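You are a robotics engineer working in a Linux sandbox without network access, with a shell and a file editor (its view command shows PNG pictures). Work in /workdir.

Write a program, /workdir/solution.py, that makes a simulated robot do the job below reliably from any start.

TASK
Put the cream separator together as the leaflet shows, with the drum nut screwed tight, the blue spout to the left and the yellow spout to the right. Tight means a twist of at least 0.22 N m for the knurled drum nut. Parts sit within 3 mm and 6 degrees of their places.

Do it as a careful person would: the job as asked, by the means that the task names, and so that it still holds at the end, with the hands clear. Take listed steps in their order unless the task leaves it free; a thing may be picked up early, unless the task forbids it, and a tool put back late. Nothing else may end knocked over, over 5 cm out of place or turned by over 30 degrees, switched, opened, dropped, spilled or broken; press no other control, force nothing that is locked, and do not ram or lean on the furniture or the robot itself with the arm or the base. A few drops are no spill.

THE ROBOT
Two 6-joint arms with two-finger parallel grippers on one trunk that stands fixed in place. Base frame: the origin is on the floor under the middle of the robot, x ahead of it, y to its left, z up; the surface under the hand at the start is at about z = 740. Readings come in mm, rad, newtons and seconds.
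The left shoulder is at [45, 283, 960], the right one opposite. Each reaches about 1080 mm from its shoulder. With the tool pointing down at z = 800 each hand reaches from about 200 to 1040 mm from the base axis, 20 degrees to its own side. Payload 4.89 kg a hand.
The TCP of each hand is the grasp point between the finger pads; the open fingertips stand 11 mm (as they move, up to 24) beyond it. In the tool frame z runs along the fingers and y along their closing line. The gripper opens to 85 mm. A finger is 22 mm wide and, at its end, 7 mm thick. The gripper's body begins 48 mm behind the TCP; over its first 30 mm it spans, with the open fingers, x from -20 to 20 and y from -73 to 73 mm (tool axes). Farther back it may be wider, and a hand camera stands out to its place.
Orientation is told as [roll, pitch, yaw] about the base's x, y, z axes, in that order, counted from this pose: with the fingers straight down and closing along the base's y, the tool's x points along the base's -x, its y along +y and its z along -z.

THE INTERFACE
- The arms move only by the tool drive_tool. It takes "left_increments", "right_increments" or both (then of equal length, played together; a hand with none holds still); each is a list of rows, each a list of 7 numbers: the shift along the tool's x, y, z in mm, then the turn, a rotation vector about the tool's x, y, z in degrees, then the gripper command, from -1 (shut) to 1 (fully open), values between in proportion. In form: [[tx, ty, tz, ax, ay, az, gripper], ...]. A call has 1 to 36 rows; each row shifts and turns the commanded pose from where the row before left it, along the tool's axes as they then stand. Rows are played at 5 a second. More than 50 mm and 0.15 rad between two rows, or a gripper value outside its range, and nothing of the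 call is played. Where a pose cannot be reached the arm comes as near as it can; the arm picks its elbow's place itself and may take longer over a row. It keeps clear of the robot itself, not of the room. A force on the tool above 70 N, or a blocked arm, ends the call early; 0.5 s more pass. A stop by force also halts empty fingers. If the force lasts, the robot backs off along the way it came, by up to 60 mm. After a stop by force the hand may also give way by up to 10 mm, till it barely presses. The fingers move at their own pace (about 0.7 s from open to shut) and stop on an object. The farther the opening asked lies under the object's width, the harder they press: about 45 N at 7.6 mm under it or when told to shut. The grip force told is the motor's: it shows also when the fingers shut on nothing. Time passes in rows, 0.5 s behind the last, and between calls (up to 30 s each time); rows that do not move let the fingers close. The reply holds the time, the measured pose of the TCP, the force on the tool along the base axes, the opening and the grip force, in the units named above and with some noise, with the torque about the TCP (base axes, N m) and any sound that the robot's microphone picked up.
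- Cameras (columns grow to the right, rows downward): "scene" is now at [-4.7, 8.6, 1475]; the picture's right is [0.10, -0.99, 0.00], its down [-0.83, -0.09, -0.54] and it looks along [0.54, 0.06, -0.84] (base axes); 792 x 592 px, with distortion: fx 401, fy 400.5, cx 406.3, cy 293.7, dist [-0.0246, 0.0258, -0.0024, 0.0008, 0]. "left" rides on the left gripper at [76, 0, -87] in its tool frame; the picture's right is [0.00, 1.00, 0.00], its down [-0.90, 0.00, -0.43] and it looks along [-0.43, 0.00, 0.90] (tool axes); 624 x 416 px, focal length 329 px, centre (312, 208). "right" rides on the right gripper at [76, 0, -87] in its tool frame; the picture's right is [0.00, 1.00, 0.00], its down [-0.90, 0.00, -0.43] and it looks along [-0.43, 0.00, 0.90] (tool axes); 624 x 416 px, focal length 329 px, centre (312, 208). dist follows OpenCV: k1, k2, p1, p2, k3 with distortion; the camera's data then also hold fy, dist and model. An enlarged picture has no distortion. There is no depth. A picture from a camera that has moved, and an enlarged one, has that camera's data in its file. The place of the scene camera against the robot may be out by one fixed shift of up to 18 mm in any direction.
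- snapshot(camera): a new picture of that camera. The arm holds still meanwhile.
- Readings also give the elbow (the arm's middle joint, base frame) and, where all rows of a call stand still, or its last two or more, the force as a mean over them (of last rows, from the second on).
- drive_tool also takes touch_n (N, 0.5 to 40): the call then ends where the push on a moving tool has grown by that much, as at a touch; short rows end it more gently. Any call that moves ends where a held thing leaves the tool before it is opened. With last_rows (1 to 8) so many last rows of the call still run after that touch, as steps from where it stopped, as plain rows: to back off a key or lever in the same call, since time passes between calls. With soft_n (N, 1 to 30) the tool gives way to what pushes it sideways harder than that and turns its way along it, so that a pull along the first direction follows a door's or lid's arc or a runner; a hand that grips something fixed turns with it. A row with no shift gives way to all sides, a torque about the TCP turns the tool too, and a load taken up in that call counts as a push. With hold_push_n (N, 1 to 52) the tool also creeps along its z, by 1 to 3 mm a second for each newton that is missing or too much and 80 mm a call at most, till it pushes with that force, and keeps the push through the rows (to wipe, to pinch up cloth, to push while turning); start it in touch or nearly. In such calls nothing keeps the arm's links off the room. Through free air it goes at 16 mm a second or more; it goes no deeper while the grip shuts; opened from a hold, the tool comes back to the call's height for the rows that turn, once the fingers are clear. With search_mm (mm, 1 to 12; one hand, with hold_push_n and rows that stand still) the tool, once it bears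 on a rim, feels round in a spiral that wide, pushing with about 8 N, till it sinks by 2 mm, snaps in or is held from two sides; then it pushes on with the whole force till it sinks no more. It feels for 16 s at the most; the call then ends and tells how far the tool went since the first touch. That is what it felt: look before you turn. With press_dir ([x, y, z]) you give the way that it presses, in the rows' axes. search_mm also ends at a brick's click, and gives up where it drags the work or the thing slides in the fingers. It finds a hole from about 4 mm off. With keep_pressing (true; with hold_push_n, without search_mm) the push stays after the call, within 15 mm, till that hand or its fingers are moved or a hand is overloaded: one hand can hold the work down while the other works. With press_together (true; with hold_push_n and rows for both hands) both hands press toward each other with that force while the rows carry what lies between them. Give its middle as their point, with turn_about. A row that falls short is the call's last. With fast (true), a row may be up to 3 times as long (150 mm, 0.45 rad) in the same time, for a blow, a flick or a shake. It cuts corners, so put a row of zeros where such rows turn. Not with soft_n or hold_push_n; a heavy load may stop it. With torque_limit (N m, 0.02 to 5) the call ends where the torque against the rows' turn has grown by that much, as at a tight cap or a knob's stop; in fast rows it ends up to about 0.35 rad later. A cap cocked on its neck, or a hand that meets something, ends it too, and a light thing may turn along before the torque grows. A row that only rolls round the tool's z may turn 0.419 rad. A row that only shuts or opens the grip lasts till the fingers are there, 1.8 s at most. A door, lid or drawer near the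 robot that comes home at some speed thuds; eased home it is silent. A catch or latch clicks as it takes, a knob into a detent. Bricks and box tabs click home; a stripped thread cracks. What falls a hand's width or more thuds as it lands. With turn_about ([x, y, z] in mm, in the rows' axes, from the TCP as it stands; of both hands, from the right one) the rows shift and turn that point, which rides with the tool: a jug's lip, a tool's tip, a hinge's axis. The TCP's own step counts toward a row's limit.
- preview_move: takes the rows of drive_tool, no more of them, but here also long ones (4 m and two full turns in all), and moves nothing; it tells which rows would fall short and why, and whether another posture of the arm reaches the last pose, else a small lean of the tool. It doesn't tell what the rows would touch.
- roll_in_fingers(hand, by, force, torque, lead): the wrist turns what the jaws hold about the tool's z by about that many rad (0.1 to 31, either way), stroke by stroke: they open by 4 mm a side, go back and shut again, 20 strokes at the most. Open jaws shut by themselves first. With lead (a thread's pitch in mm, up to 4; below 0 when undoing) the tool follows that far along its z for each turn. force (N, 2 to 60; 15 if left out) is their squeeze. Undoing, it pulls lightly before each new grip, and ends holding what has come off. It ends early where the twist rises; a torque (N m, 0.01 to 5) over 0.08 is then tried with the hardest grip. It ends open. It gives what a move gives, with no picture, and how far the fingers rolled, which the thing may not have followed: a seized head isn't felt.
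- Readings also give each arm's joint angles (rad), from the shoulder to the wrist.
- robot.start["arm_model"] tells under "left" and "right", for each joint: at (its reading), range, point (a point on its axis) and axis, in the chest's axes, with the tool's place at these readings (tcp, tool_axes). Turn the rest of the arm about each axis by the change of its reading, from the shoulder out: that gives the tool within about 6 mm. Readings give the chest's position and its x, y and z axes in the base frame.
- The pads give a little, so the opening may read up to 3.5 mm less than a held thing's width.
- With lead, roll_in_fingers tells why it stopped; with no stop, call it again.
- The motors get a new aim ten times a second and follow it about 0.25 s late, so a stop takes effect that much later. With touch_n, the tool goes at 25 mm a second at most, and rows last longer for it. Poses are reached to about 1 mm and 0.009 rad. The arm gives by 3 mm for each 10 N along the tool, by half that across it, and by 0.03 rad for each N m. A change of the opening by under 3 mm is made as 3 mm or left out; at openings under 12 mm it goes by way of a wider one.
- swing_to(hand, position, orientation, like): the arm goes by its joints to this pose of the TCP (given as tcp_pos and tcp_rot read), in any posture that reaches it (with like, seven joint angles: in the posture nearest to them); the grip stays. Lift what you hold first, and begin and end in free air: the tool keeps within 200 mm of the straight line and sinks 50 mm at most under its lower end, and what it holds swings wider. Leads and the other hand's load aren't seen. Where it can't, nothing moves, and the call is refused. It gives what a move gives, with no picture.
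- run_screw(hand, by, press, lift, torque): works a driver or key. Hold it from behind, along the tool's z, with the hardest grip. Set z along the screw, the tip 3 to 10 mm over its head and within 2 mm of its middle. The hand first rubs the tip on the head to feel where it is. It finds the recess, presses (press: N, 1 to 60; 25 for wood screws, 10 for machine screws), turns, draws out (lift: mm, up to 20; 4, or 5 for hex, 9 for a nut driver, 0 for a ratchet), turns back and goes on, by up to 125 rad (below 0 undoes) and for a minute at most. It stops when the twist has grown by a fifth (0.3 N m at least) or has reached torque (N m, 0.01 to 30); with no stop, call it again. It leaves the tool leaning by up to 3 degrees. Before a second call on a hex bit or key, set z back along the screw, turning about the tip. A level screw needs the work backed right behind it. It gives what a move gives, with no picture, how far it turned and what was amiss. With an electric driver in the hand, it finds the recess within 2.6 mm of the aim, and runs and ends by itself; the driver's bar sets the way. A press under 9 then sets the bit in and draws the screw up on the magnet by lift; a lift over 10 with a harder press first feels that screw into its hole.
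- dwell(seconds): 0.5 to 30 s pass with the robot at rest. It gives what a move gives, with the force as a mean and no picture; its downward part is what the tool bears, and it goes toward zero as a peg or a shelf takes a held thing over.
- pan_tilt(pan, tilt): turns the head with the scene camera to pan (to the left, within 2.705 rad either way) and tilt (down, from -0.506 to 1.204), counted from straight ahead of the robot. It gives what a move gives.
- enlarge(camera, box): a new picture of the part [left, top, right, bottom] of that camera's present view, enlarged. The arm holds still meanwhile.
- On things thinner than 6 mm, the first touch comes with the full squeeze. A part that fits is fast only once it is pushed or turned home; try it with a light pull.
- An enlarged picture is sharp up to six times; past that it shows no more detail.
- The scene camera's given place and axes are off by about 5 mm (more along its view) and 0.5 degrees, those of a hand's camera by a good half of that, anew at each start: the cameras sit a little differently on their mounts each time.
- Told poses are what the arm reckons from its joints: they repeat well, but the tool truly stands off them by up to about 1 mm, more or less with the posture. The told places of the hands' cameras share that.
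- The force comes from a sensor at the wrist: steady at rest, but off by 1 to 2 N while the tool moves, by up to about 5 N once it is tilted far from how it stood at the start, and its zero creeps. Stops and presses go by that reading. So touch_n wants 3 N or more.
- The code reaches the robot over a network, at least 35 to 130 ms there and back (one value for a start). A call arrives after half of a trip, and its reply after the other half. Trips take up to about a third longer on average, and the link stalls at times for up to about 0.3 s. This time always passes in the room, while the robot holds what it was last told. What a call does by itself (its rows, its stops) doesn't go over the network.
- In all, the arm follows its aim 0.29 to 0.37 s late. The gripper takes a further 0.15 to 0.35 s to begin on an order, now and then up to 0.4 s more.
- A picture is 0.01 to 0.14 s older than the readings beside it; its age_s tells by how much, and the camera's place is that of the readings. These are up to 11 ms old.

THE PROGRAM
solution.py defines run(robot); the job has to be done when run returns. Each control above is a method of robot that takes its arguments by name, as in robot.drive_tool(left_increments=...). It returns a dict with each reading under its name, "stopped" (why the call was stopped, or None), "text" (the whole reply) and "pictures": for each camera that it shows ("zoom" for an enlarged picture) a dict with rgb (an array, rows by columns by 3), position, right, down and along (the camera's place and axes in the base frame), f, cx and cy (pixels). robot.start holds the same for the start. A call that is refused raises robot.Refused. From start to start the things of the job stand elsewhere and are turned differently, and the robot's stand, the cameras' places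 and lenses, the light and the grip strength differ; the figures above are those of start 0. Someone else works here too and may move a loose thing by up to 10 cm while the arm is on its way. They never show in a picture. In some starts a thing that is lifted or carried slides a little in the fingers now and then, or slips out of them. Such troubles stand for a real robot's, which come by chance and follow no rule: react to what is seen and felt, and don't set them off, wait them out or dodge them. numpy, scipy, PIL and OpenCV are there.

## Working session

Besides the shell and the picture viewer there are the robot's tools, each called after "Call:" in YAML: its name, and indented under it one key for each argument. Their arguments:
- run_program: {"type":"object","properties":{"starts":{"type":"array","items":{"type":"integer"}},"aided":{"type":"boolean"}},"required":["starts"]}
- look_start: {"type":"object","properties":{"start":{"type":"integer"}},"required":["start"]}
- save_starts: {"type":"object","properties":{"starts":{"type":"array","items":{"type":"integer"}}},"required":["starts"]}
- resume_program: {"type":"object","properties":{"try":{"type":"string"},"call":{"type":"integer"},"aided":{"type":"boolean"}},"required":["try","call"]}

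Start 0 reads:
clock: 0.0
left_tcp_pos: [620.9, 224.0, 1104.9]
left_tcp_rot: [0.0, 0.0, 0.0]
left_wrist_force: [0.0, 0.0, 0.0]
left_moment: [0.0, 0.0, 0.0]
left_width: 85.2
left_finger_force: 0.2
left_joint angles: [0.108, 0.209, 0.0, 1.436, 1.644, 1.571, 0.108]
left_elbow: [146.9, 404.0, 1376.1]
right_tcp_pos: [527.7, -291.5, 1061.7]
right_tcp_rot: [0.0, -0.002, 0.0]
right_wrist_force: [0.0, 0.0, 0.0]
right_moment: [0.0, 0.0, 0.0]
right_width: 85.2
right_finger_force: 0.2
right_joint angles: [-0.012, -0.042, 0.0, 1.82, 1.78, 1.571, -0.012]
right_elbow: [42.0, -412.9, 1385.0]
chest position: [-0.1, -0.1, 960.1]
chest axes: [[1.0, 0.0, 0.0], [0.0, 1.0, 0.0], [0.0, 0.0, 1.0]]
head pan, tilt: [0.105, 0.995]
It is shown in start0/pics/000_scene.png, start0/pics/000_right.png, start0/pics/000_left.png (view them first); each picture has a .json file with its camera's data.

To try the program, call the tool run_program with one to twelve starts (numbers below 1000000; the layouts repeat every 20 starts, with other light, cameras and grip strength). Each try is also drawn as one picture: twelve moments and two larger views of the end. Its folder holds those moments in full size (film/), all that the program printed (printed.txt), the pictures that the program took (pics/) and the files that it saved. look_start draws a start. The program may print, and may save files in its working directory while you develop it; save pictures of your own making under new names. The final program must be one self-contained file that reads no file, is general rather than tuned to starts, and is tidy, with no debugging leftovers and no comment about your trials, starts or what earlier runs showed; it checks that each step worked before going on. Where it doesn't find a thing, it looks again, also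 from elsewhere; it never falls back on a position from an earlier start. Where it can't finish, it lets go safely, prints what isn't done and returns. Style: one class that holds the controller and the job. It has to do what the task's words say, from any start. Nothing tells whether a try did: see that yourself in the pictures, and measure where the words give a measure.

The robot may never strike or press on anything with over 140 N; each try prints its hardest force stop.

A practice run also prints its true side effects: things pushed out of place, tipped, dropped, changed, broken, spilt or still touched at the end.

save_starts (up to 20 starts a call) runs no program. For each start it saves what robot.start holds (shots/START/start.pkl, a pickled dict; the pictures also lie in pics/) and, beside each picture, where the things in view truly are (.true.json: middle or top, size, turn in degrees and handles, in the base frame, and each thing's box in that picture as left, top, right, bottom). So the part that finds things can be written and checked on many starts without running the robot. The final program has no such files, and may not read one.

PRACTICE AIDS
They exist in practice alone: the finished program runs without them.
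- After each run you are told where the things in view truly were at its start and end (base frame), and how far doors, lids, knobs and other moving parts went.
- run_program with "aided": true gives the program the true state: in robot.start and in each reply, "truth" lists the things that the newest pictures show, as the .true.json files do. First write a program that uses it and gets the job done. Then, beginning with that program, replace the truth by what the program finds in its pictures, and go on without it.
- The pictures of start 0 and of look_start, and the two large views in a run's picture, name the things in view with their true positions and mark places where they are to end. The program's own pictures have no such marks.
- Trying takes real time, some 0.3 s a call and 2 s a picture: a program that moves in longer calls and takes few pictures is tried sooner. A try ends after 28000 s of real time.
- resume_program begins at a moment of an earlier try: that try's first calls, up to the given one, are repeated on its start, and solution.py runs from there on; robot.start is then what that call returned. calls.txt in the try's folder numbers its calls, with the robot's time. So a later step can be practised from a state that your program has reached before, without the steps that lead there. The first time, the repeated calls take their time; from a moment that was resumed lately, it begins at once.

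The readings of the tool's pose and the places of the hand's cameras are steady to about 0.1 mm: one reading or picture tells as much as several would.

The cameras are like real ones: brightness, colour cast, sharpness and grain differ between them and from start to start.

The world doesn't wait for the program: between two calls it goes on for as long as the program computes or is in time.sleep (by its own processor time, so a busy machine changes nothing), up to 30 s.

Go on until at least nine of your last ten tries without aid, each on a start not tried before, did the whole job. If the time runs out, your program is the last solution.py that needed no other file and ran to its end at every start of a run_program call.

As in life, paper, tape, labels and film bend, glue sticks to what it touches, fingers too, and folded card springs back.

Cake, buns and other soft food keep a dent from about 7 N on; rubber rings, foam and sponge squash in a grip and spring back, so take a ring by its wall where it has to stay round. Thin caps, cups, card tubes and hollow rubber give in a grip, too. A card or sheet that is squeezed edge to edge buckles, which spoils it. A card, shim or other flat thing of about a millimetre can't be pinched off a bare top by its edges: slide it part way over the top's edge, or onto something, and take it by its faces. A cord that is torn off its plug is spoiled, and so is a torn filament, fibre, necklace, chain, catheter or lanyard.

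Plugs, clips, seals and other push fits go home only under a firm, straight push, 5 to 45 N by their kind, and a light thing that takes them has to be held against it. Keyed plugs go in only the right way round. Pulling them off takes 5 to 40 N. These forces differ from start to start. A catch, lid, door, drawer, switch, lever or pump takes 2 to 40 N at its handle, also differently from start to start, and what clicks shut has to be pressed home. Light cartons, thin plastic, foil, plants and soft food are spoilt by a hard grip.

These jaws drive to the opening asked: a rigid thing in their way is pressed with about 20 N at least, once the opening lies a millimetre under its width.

```bash
cd /workdir; ls -laR . | head -50; cat start0/pics/*.json; nproc; free -g; python3 -V; pip list 2>/dev/null
```

```text
.:
total 16
drwxr-xr-x  4 agent agent 4096 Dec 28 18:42 .
drwxr-xr-x 22 root  root  4096 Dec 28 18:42 ..
drwxr-xr-x  2 agent agent 4096 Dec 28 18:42 pics
drwxr-xr-x  3 agent agent 4096 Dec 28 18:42 start0

./pics:
total 8
drwxr-xr-x 2 agent agent 4096 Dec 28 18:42 .
drwxr-xr-x 4 agent agent 4096 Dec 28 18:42 ..

./start0:
total 12
drwxr-xr-x 3 agent agent 4096 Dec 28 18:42 .
drwxr-xr-x 4 agent agent 4096 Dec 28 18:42 ..
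drwxr-xr-x 2 agent agent 4096 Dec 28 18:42 pics

./start0/pics:
total 1328
drwxr-xr-x 2 agent agent   4096 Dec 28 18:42 .
drwxr-xr-x 3 agent agent   4096 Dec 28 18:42 ..
-rw-r--r-- 1 agent agent    194 Jan  1  1970 000_left.json
-rw-r--r-- 1 agent agent 347699 Jan  1  1970 000_left.png
-rw-r--r-- 1 agent agent    192 Jan  1  1970 000_right.json
-rw-r--r-- 1 agent agent 317253 Jan  1  1970 000_right.png
-rw-r--r-- 1 agent agent    271 Jan  1  1970 000_scene.json
-rw-r--r-- 1 agent agent 668868 Jan  1  1970 000_scene.png
{"position": [544.4, 224.5, 1190.8], "right": [-0.0016, 1.0, -0.0002], "down": [0.9028, 0.0016, 0.4301], "along": [0.4301, 0.0004, -0.9028], "f": 328.6, "cx": 312.0, "cy": 208.0, "age_s": 0.027}{"position": [452.6, -291.4, 1147.6], "right": [-0.0013, 1.0, 0.0002], "down": [0.902, 0.0011, 0.4317], "along": [0.4317, 0.0008, -0.902], "f": 328.6, "cx": 312.0, "cy": 208.0, "age_s": 0.046}{"position": [-4.7, 8.6, 1475.0], "right": [0.1047, -0.9945, 0.0], "down": [-0.8341, -0.0878, -0.5445], "along": [0.5416, 0.057, -0.8387], "f": 401.0, "cx": 406.3, "cy": 293.7, "fy": 400.5, "dist": [-0.0246, 0.0258, -0.0024, 0.0008, 0], "model": "radial", "age_s": 0.043}2
               total        used        free      shared  buff/cache   available
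Mem:               3           0           3           0           0           3
Swap:              0           0           0
Python 3.13.15
```

View /workdir/start0/pics/000_scene.png

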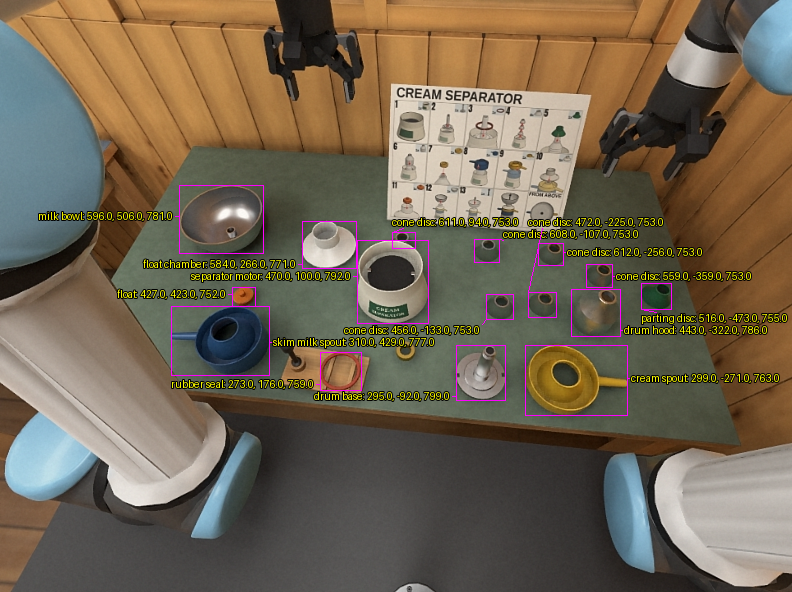

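View /workdir/start0/pics/000_right.png

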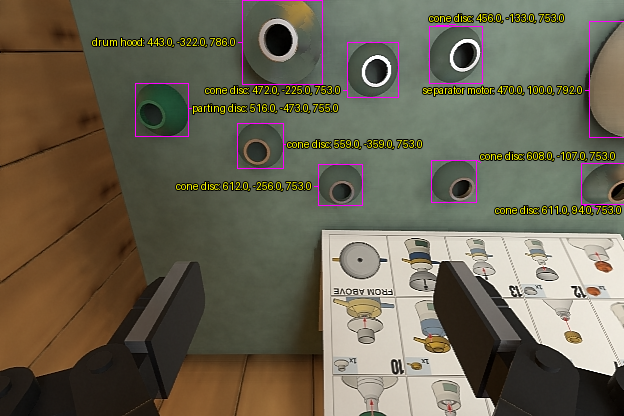

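View /workdir/start0/pics/000_left.png

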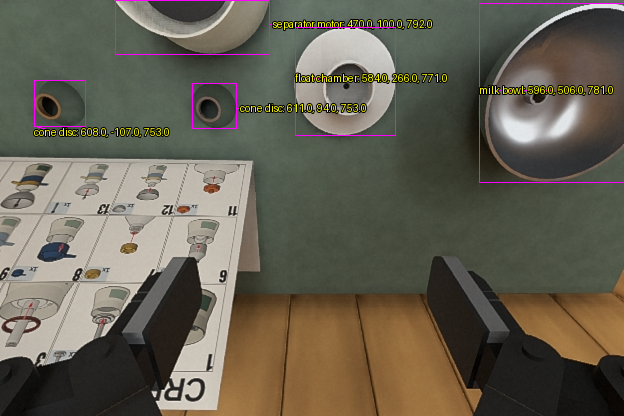

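```bash
cd /workdir; cat > solution.py <<'E'
import numpy as np
from PIL import Image
def run(robot):
    s=robot.start
    print({k:(v if k not in('pictures',) else None) for k,v in s.items()})
    def z(name,box,cam='scene'):
        r=robot.enlarge(camera=cam,box=box)
        p=r['pictures']['zoom']
        print(name,{k:v for k,v in p.items() if k!='rgb'},p['rgb'].shape)
        print(r['text'])
        Image.fromarray(p['rgb']).save(name+'.png')
    z('leaf',[380,75,600,240])
    z('l1',[385,95,490,175])
    z('l2',[485,95,595,175])
    z('l3',[385,150,490,230])
    z('l4',[480,150,590,230])
    z('a',[270,320,430,400])
    z('b',[340,220,450,330])
    z('c',[440,330,640,420])
    z('d',[160,270,290,385])
    z('e',[160,170,370,280])
    z('f',[520,230,690,345])
E
```

```text
(no output)
```

Call:
run_program:
  starts: [0]
  aided: true

```text
start 0: the program ran to its end; ended at 4 s after 11 calls; force stops 0; side effects: none; picture: runs/001_start0/film.png
truly, at the start (base frame, mm): separator motor middle [470.0, 100.0, 792.0], turned -90.0 degrees; drum base middle [295.0, -92.0, 799.0], turned -84.0 degrees; rubber seal middle [273.0, 176.0, 759.0], turned -95.0 degrees; cone disc middle [456.0, -133.0, 753.0], turned -81.0 degrees; cone disc middle [608.0, -107.0, 753.0], turned 73.0 degrees; cone disc middle [472.0, -225.0, 753.0], turned -77.0 degrees; cone disc middle [559.0, -359.0, 753.0], turned -50.0 degrees; cone disc middle [611.0, 94.0, 753.0], turned 35.0 degrees; cone disc middle [612.0, -256.0, 753.0], turned 150.0 degrees; parting disc middle [516.0, -473.0, 755.0], turned -49.0 degrees; drum hood middle [443.0, -322.0, 786.0], turned -89.0 degrees; skim milk spout middle [310.0, 429.0, 777.0], turned 93.0 degrees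; cream spout middle [299.0, -271.0, 763.0], turned -87.0 degrees; float chamber middle [584.0, 266.0, 771.0], turned -5.0 degrees; float middle [427.0, 423.0, 752.0], turned -173.0 degrees; milk bowl middle [596.0, 506.0, 781.0], turned 113.0 degrees
truly, at the end (base frame, mm): separator motor middle [470.0, 100.0, 792.0], turned -90.0 degrees; drum base middle [295.0, -92.0, 799.0], turned -84.0 degrees; rubber seal middle [273.0, 176.0, 759.0], turned -95.0 degrees; cone disc middle [456.0, -133.0, 753.0], turned -81.0 degrees; cone disc middle [608.0, -107.0, 753.0], turned 73.0 degrees; cone disc middle [472.0, -225.0, 753.0], turned -77.0 degrees; cone disc middle [559.0, -359.0, 753.0], turned -50.0 degrees; cone disc middle [611.0, 94.0, 753.0], turned 35.0 degrees; cone disc middle [612.0, -256.0, 753.0], turned 150.0 degrees; parting disc middle [516.0, -473.0, 755.0], turned -49.0 degrees; drum hood middle [443.0, -322.0, 786.0], turned -89.0 degrees; skim milk spout middle [310.0, 429.0, 777.0], turned 93.0 degrees; cream spout middle [299.0, -271.0, 763.0], turned -87.0 degrees; float chamber middle [584.0, 266.0, 771.0], turned -5.0 degrees; float middle [427.0, 423.0, 752.0], turned -173.0 degrees; milk bowl middle [596.0, 506.0, 781.0], turned 113.0 degrees
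f': 2877.0, 'cx': -565.1, 'cy': 1434.4, 'age_s': 0.031} (588, 792, 3)
7.17 times; it has an f, cx and cy of its own
l3 {'position': array([  -4.7,    8.6, 1475. ]), 'right': array([ 0.1047, -0.9945,  0.    ]), 'down': array([-0.8341, -0.0878, -0.5445]), 'along': array([ 0.5416,  0.057 , -0.8387]), 'f': 2939.7, 'cx': 167.0, 'cy': 1055.0, 'age_s': 0.043} (588, 792, 3)
7.33 times; it has an f, cx and cy of its own
l4 {'position': array([  -4.7,    8.6, 1475. ]), 'right': array([ 0.1047, -0.9945,  0.    ]), 'down': array([-0.8341, -0.0878, -0.5445]), 'along': array([ 0.5416,  0.057 , -0.8387]), 'f': 2874.8, 'cx': -528.7, 'cy': 1038.4, 'age_s': 0.045} (588, 792, 3)
7.17 times; it has an f, cx and cy of its own
a {'position': array([  -4.7,    8.6, 1475. ]), 'right': array([ 0.1047, -0.9945,  0.    ]), 'down': array([-0.8341, -0.0878, -0.5445]), 'along': array([ 0.5416,  0.057 , -0.8387]), 'f': 1974.0, 'cx': 675.1, 'cy': -35.0, 'age_s': 0.037} (588, 792, 3)
4.92 times; it has an f, cx and cy of its own
b {'position': array([  -4.7,    8.6, 1475. ]), 'right': array([ 0.1047, -0.9945,  0.    ]), 'down': array([-0.8341, -0.0878, -0.5445]), 'along': array([ 0.5416,  0.057 , -0.8387]), 'f': 2137.8, 'cx': 456.3, 'cy': 393.4, 'age_s': 0.026} (588, 792, 3)
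5.33 times; it has an f, cx and cy of its own
c {'position': array([  -4.7,    8.6, 1475. ]), 'right': array([ 0.1047, -0.9945,  0.    ]), 'down': array([-0.8341, -0.0878, -0.5445]), 'along': array([ 0.5416,  0.057 , -0.8387]), 'f': 1576.7, 'cx': -132.6, 'cy': -28.9, 'age_s': 0.038} (588, 792, 3)
3.93 times; it has an f, cx and cy of its own
d {'position': array([  -4.7,    8.6, 1475. ]), 'right': array([ 0.1047, -0.9945,  0.    ]), 'down': array([-0.8341, -0.0878, -0.5445]), 'along': array([ 0.5416,  0.057 , -0.8387]), 'f': 2025.7, 'cx': 1317.9, 'cy': 119.7, 'age_s': 0.027} (588, 792, 3)
5.05 times; it has an f, cx and cy of its own
e {'position': array([  -4.7,    8.6, 1475. ]), 'right': array([ 0.1047, -0.9945,  0.    ]), 'down': array([-0.8341, -0.0878, -0.5445]), 'along': array([ 0.5416,  0.057 , -0.8387]), 'f': 1500.1, 'cx': 927.8, 'cy': 550.9, 'age_s': 0.026} (588, 792, 3)
3.74 times; it has an f, cx and cy of its own
f {'position': array([  -4.7,    8.6, 1475. ]), 'right': array([ 0.1047, -0.9945,  0.    ]), 'down': array([-0.8341, -0.0878, -0.5445]), 'along': array([ 0.5416,  0.057 , -0.8387]), 'f': 1854.3, 'cx': -526.2, 'cy': 320.5, 'age_s': 0.035} (588, 792, 3)
4.62 times; it has an f, cx and cy of its own
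```

Call:
save_starts:
  starts: [0,1,2,3,4,5,6,7,8,9,10,11,12,13,14,15,16,17,18,19]

```text
shots/0: start.pkl, pics/000_scene.true.json, pics/000_right.true.json, pics/000_left.true.json
shots/1: start.pkl, pics/000_scene.true.json, pics/000_right.true.json, pics/000_left.true.json
shots/2: start.pkl, pics/000_scene.true.json, pics/000_right.true.json, pics/000_left.true.json
shots/3: start.pkl, pics/000_scene.true.json, pics/000_right.true.json, pics/000_left.true.json
shots/4: start.pkl, pics/000_scene.true.json, pics/000_right.true.json, pics/000_left.true.json
shots/5: start.pkl, pics/000_scene.true.json, pics/000_right.true.json, pics/000_left.true.json
shots/6: start.pkl, pics/000_scene.true.json, pics/000_right.true.json, pics/000_left.true.json
shots/7: start.pkl, pics/000_scene.true.json, pics/000_right.true.json, pics/000_left.true.json
shots/8: start.pkl, pics/000_scene.true.json, pics/000_right.true.json, pics/000_left.true.json
shots/9: start.pkl, pics/000_scene.true.json, pics/000_right.true.json, pics/000_left.true.json
shots/10: start.pkl, pics/000_scene.true.json, pics/000_right.true.json, pics/000_left.true.json
shots/11: start.pkl, pics/000_scene.true.json, pics/000_right.true.json, pics/000_left.true.json
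shots/12: start.pkl, pics/000_scene.true.json, pics/000_right.true.json, pics/000_left.true.json
shots/13: start.pkl, pics/000_scene.true.json, pics/000_right.true.json, pics/000_left.true.json
shots/14: start.pkl, pics/000_scene.true.json, pics/000_right.true.json, pics/000_left.true.json
shots/15: start.pkl, pics/000_scene.true.json, pics/000_right.true.json, pics/000_left.true.json
shots/16: start.pkl, pics/000_scene.true.json, pics/000_right.true.json, pics/000_left.true.json
shots/17: start.pkl, pics/000_scene.true.json, pics/000_right.true.json, pics/000_left.true.json
shots/18: start.pkl, pics/000_scene.true.json, pics/000_right.true.json, pics/000_left.true.json
shots/19: start.pkl, pics/000_scene.true.json, pics/000_right.true.json, pics/000_left.true.json
```

```bash
cd /workdir; ls -R runs/001_start0 | head -60; head -c 7000 runs/001_start0/printed.txt; echo; cat shots/0/pics/000_scene.true.json
```

```text
runs/001_start0:
a.png
b.png
c.png
calls.txt
d.png
e.png
f.png
film
film.png
l1.png
l2.png
l3.png
l4.png
leaf.png
pics
printed.txt
solution.py

runs/001_start0/film:
00_0s.png
01_0s.png
02_0s.png
03_0s.png
04_0s.png
05_0s.png
06_4s.png
07_4s.png
08_4s.png
09_4s.png
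10_4s.png
11_4s.png

runs/001_start0/pics:
000_left.json
000_left.png
000_right.json
000_right.png
000_scene.json
000_scene.png
001_zoom.json
001_zoom.png
002_zoom.json
002_zoom.png
003_zoom.json
003_zoom.png
004_zoom.json
004_zoom.png
005_zoom.json
005_zoom.png
006_zoom.json
006_zoom.png
007_zoom.json
007_zoom.png
008_zoom.json
008_zoom.png
009_zoom.json
009_zoom.png
010_zoom.json
010_zoom.png
{'stopped': None, 'text': 'clock: 0.0\nleft_tcp_pos: [620.9, 224.0, 1104.9]\nleft_tcp_rot: [0.0, 0.0, 0.0]\nleft_wrist_force: [0.0, 0.0, 0.0]\nleft_moment: [0.0, 0.0, 0.0]\nleft_width: 85.2\nleft_finger_force: 0.2\nleft_joint angles: [0.108, 0.209, 0.0, 1.436, 1.644, 1.571, 0.108]\nleft_elbow: [146.9, 404.0, 1376.1]\nright_tcp_pos: [527.7, -291.5, 1061.7]\nright_tcp_rot: [0.0, -0.002, 0.0]\nright_wrist_force: [0.0, 0.0, 0.0]\nright_moment: [0.0, 0.0, 0.0]\nright_width: 85.2\nright_finger_force: 0.2\nright_joint angles: [-0.012, -0.042, 0.0, 1.82, 1.78, 1.571, -0.012]\nright_elbow: [42.0, -412.9, 1385.0]\nchest position: [-0.1, -0.1, 960.1]\nchest axes: [[1.0, 0.0, 0.0], [0.0, 1.0, 0.0], [0.0, 0.0, 1.0]]\nhead pan, tilt: [0.105, 0.995]', 'clock': 0.0, 'left_tcp_pos': [620.9, 224.0, 1104.9], 'left_tcp_rot': [0.0, 0.0, 0.0], 'left_wrist_force': [0.0, 0.0, 0.0], 'left_moment': [0.0, 0.0, 0.0], 'left_width': 85.2, 'left_finger_force': 0.2, 'left_joint angles': [0.108, 0.209, 0.0, 1.436, 1.644, 1.571, 0.108], 'left_elbow': [146.9, 404.0, 1376.1], 'right_tcp_pos': [527.7, -291.5, 1061.7], 'right_tcp_rot': [0.0, -0.002, 0.0], 'right_wrist_force': [0.0, 0.0, 0.0], 'right_moment': [0.0, 0.0, 0.0], 'right_width': 85.2, 'right_finger_force': 0.2, 'right_joint angles': [-0.012, -0.042, 0.0, 1.82, 1.78, 1.571, -0.012], 'right_elbow': [42.0, -412.9, 1385.0], 'chest position': [-0.1, -0.1, 960.1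], 'chest axes': [[1.0, 0.0, 0.0], [0.0, 1.0, 0.0], [0.0, 0.0, 1.0]], 'head pan, tilt': [0.105, 0.995], 'truth': [{'name': 'separator motor', 'centre': [470.0, 100.0, 792.0], 'size': [156.0, 156.0, 104.0], 'yaw': -90.0, 'tilt': 0, 'foot_top_z': [740.0, 844.0]}, {'name': 'drum base', 'centre': [295.0, -92.0, 799.0], 'size': [94.0, 94.0, 119.0], 'yaw': -84.0, 'tilt': 0, 'foot_top_z': [740.0, 859.0]}, {'name': 'rubber seal', 'centre': [273.0, 176.0, 759.0], 'size': [78.0, 78.0, 6.0], 'yaw': -95.0, 'tilt': 0, 'foot_top_z': [756.0, 762.0]}, {'name': 'cone disc', 'centre': [456.0, -133.0, 753.0], 'size': [59.0, 59.0, 27.0], 'yaw': -81.0, 'tilt': 0, 'foot_top_z': [740.0, 767.0]}, {'name': 'cone disc', 'centre': [608.0, -107.0, 753.0], 'size': [59.0, 59.0, 27.0], 'yaw': 73.0, 'tilt': 0, 'foot_top_z': [740.0, 767.0]}, {'name': 'cone disc', 'centre': [472.0, -225.0, 753.0], 'size': [59.0, 59.0, 27.0], 'yaw': -77.0, 'tilt': 0, 'foot_top_z': [740.0, 767.0]}, {'name': 'cone disc', 'centre': [559.0, -359.0, 753.0], 'size': [59.0, 59.0, 27.0], 'yaw': -50.0, 'tilt': 0, 'foot_top_z': [740.0, 767.0]}, {'name': 'cone disc', 'centre': [611.0, 94.0, 753.0], 'size': [59.0, 59.0, 27.0], 'yaw': 35.0, 'tilt': 0, 'foot_top_z': [740.0, 767.0]}, {'name': 'cone disc', 'centre': [612.0, -256.0, 753.0], 'size': [59.0, 59.0, 27.0], 'yaw': 150.0, 'tilt': 0, 'foot_top_z': [740.0, 767.0]}, {'name': 'parting disc', 'centre': [516.0, -473.0, 755.0], 'size': [63.0, 63.0, 30.0], 'yaw': -49.0, 'tilt': 0, 'foot_top_z': [740.0, 770.0]}, {'name': 'drum hood', 'centre': [443.0, -322.0, 786.0], 'size': [78.0, 78.0, 92.0], 'yaw': -89.0, 'tilt': 0, 'foot_top_z': [740.0, 832.0]}, {'name': 'skim milk spout', 'centre': [310.0, 429.0, 777.0], 'size': [186.0, 128.0, 74.0], 'yaw': 93.0, 'tilt': 0, 'foot_top_z': [740.0, 814.0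]}, {'name': 'cream spout', 'centre': [299.0, -271.0, 763.0], 'size': [186.0, 128.0, 46.0], 'yaw': -87.0, 'tilt': 0, 'foot_top_z': [740.0, 786.0]}, {'name': 'float chamber', 'centre': [584.0, 266.0, 771.0], 'size': [128.0, 128.0, 62.0], 'yaw': -5.0, 'tilt': 0, 'foot_top_z': [740.0, 802.0]}, {'name': 'float', 'centre': [427.0, 423.0, 752.0], 'size': [44.0, 44.0, 24.0], 'yaw': -173.0, 'tilt': 0, 'foot_top_z': [740.0, 764.0]}, {'name': 'milk bowl', 'centre': [596.0, 506.0, 781.0], 'size': [182.0, 182.0, 82.0], 'yaw': 113.0, 'tilt': 0, 'foot_top_z': [740.0, 822.0]}], 'pictures': None, 'arm_model': {'left': {'at': [0.10838, 0.20857, 0.0, 1.43553, 1.64393, 1.57062, 0.10856], 'range': [[-2.96706, 2.96706], [-1.65806, 1.95477], [0.0, 0.0], [0.03491, 2.86234], [-1.15192, 4.76475], [-2.96706, 2.96706], [-3.05433, 3.05433]], 'point': [[60.0, 420.0, 0.0], [45.1, 282.8, 0.0], [45.1, 282.8, 0.0], [146.7, 403.5, 415.8], [535.4, 361.2, 387.0], [521.7, 235.0, 387.0], [621.1, 224.1, 287.0]], 'axis': [[0.0, 0.0, -1.0], [0.1081, 0.9941, 0.0], [0.0, 0.0, 0.0], [0.1081, 0.9941, 0.0], [-0.1081, -0.9941, 0.0], [0.9941, -0.1081, -0.0002], [0.0002, 0.0002, 1.0]], 'slides': [False, False, False, False, False, False, False], 'tcp': [621.0, 224.1, 145.0], 'tool_axes': [[-1.0, -0.0001, 0.0002], [-0.0001, 1.0, -0.0002], [-0.0002, -0.0002, -1.0]]}, 'right': {'at': [-0.01222, -0.04189, 0.0, 1.8209, 1.78058, 1.57062, -0.01187], 'range': [[-2.96706, 2.96706], [-1.65806, 1.95477], [0.0, 0.0], [0.03491, 2.86234], [-1.15192, 4.76475], [-2.96706, 2.96706], [-3.05433, 3.05433]], 'point': [[60.0, -420.0, 0.0], [61.7, -282.0, 0.0], [61.7, -282.0, 0.0], [42.3, -412.8, 424.6], [425.8, -417.4, 343.6], [427.4, -290.4, 343.6], [527.5, -291.6, 243.7]], 'axis': [[0.0, 0.0, 1.0], [0.0121, 0.9999, 0.0], [0.0, 0.0, 0.0],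 [0.0121, 0.9999, 0.0], [-0.0121, -0.9999, 0.0], [-0.9999, 0.0121, -0.0016], [0.0016, 0.0001, -1.0]], 'slides': [False, False, False, False, False, False, False], 'tcp': [527.8, -291.6, 101.7], 'tool_axes': [[-1.0, 0.0003, -0.0016], [0.0003, 1.0, 0.0001], [0.0016, 0.0001, -1.0]]}}}
leaf {'position': array([  -4.7,    8.6, 1475. ]), 'right': array([ 0.1047, -0.9945,  0.    ]), 'down': array([-0.8341, -0.0878, -0.5445]), 'along': array([ 0.5415,  0.057 , -0.8387]), 'f': 1423.0, 'cx': 98.2, 'cy': 778.1, 'age_s': 0.047} (588, 792, 3)
3.55 times; it has an f, cx and cy of its own
l1 {'position': array([  -4.7,    8.6, 1475. ]), 'right': array([ 0.1047, -0.9945,  0.    ]), 'down': array([-0.8341, -0.0878, -0.5445]), 'along': array([ 0.5416,  0.057 , -0.8387]), 'f': 2930.6, 'cx': 168.0, 'cy': 1455.7, 'age_s': 0.029} (588, 792, 3)
7.31 times; it has an f, cx and cy of its own
l2 {'position': array([  -4.7,    8.6, 1475. ]), 'right': array([ 0.1047, -0.9945,  0.    ]), 'down': array([-0.8341, -0.0878, -0.5445]), 'along': array([ 0.5416,  0.057 , -0.8387]), 'f': 2877.0, 'cx': -565.1, 'cy': 1434.4, 'age_s': 0.031} (588, 792, 3)
7.17 times; it has an f, cx and cy of its own
l3 {'position': array([  -4.7,    8.6, 1475. ]), 'right': array([ 0.1047, -0.9945,  0.    ]), 'down': array([-0.8341, -0.0878, -0.5445]), 'along': array([ 0.5416,  0.057 , -0.8387]), 'f': 2939.7, 'cx': 167.0, 'cy': 1055.0, 'age_s': 0.043} (588, 792, 3)
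7.33 times; it has an f, cx and cy of its own
l4 {'position': array([  -4.7,    8.6, 1475. ]), 'right': array([ 0.1047, -0.9945,  0.    ]), 'down': array([-0.8341, -0.0878, -0.5445]), 'along': array([ 0.5416,  0.057 , -0.8387]), 'f': 2874.8, 'cx': -528.7, 'cy': 1038.4, 'age_s': 0.045} (588, 792, 3)
7.17 times; it has an f, cx and cy of its own
a {'position': array([  -4.7,    8.6, 1475. ]), 'right': array([ 0.1047, -0.9945,  0.    ]), 'down': array([-0.8341, -0.0878, -0.5445]), 'along': array([ 0.5416,  0.057 , -0.8387]), 'f': 1974.0, 'cx': 675.1, 'cy': -
{"time_s": 0.0, "things": [{"name": "separator motor", "centre": [470.0, 100.0, 792.0], "size": [156.0, 156.0, 104.0], "yaw": -90.0, "tilt": 0, "foot_top_z": [740.0, 844.0], "box": [357, 240, 428, 323]}, {"name": "drum base", "centre": [295.0, -92.0, 799.0], "size": [94.0, 94.0, 119.0], "yaw": -84.0, "tilt": 0, "foot_top_z": [740.0, 859.0], "box": [456, 345, 505, 400]}, {"name": "rubber seal", "centre": [273.0, 176.0, 759.0], "size": [78.0, 78.0, 6.0], "yaw": -95.0, "tilt": 0, "foot_top_z": [756.0, 762.0], "box": [320, 352, 361, 390]}, {"name": "cone disc", "centre": [456.0, -133.0, 753.0], "size": [59.0, 59.0, 27.0], "yaw": -81.0, "tilt": 0, "foot_top_z": [740.0, 767.0], "box": [486, 294, 513, 319]}, {"name": "cone disc", "centre": [608.0, -107.0, 753.0], "size": [59.0, 59.0, 27.0], "yaw": 73.0, "tilt": 0, "foot_top_z": [740.0, 767.0], "box": [474, 239, 499, 262]}, {"name": "cone disc", "centre": [472.0, -225.0, 753.0], "size": [59.0, 59.0, 27.0], "yaw": -77.0, "tilt": 0, "foot_top_z": [740.0, 767.0], "box": [528, 292, 556, 317]}, {"name": "cone disc", "centre": [559.0, -359.0, 753.0], "size": [59.0, 59.0, 27.0], "yaw": -50.0, "tilt": 0, "foot_top_z": [740.0, 767.0], "box": [586, 264, 612, 287]}, {"name": "cone disc",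 "centre": [611.0, 94.0, 753.0], "size": [59.0, 59.0, 27.0], "yaw": 35.0, "tilt": 0, "foot_top_z": [740.0, 767.0], "box": [392, 232, 415, 248]}, {"name": "cone disc", "centre": [612.0, -256.0, 753.0], "size": [59.0, 59.0, 27.0], "yaw": 150.0, "tilt": 0, "foot_top_z": [740.0, 767.0], "box": [538, 243, 563, 265]}, {"name": "parting disc", "centre": [516.0, -473.0, 755.0], "size": [63.0, 63.0, 30.0], "yaw": -49.0, "tilt": 0, "foot_top_z": [740.0, 770.0], "box": [641, 283, 671, 309]}, {"name": "drum hood", "centre": [443.0, -322.0, 786.0], "size": [78.0, 78.0, 92.0], "yaw": -89.0, "tilt": 0, "foot_top_z": [740.0, 832.0], "box": [571, 289, 620, 336]}, {"name": "skim milk spout", "centre": [310.0, 429.0, 777.0], "size": [186.0, 128.0, 74.0], "yaw": 93.0, "tilt": 0, "foot_top_z": [740.0, 814.0], "box": [171, 306, 269, 375]}, {"name": "cream spout", "centre": [299.0, -271.0, 763.0], "size": [186.0, 128.0, 46.0], "yaw": -87.0, "tilt": 0, "foot_top_z": [740.0, 786.0], "box": [525, 345, 627, 415]}, {"name": "float chamber", "centre": [584.0, 266.0, 771.0], "size": [128.0, 128.0, 62.0], "yaw": -5.0, "tilt": 0, "foot_top_z": [740.0, 802.0], "box": [302, 221, 356, 268]}, {"name": "float", "centre": [427.0, 423.0, 752.0], "size": [44.0, 44.0, 24.0], "yaw": -173.0, "tilt": 0, "foot_top_z": [740.0, 764.0], "box": [232, 287, 255, 306]}, {"name": "milk bowl", "centre": [596.0, 506.0, 781.0], "size": [182.0, 182.0, 82.0], "yaw": 113.0, "tilt": 0, "foot_top_z": [740.0, 822.0], "box": [179, 185, 263, 253]}]}
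```

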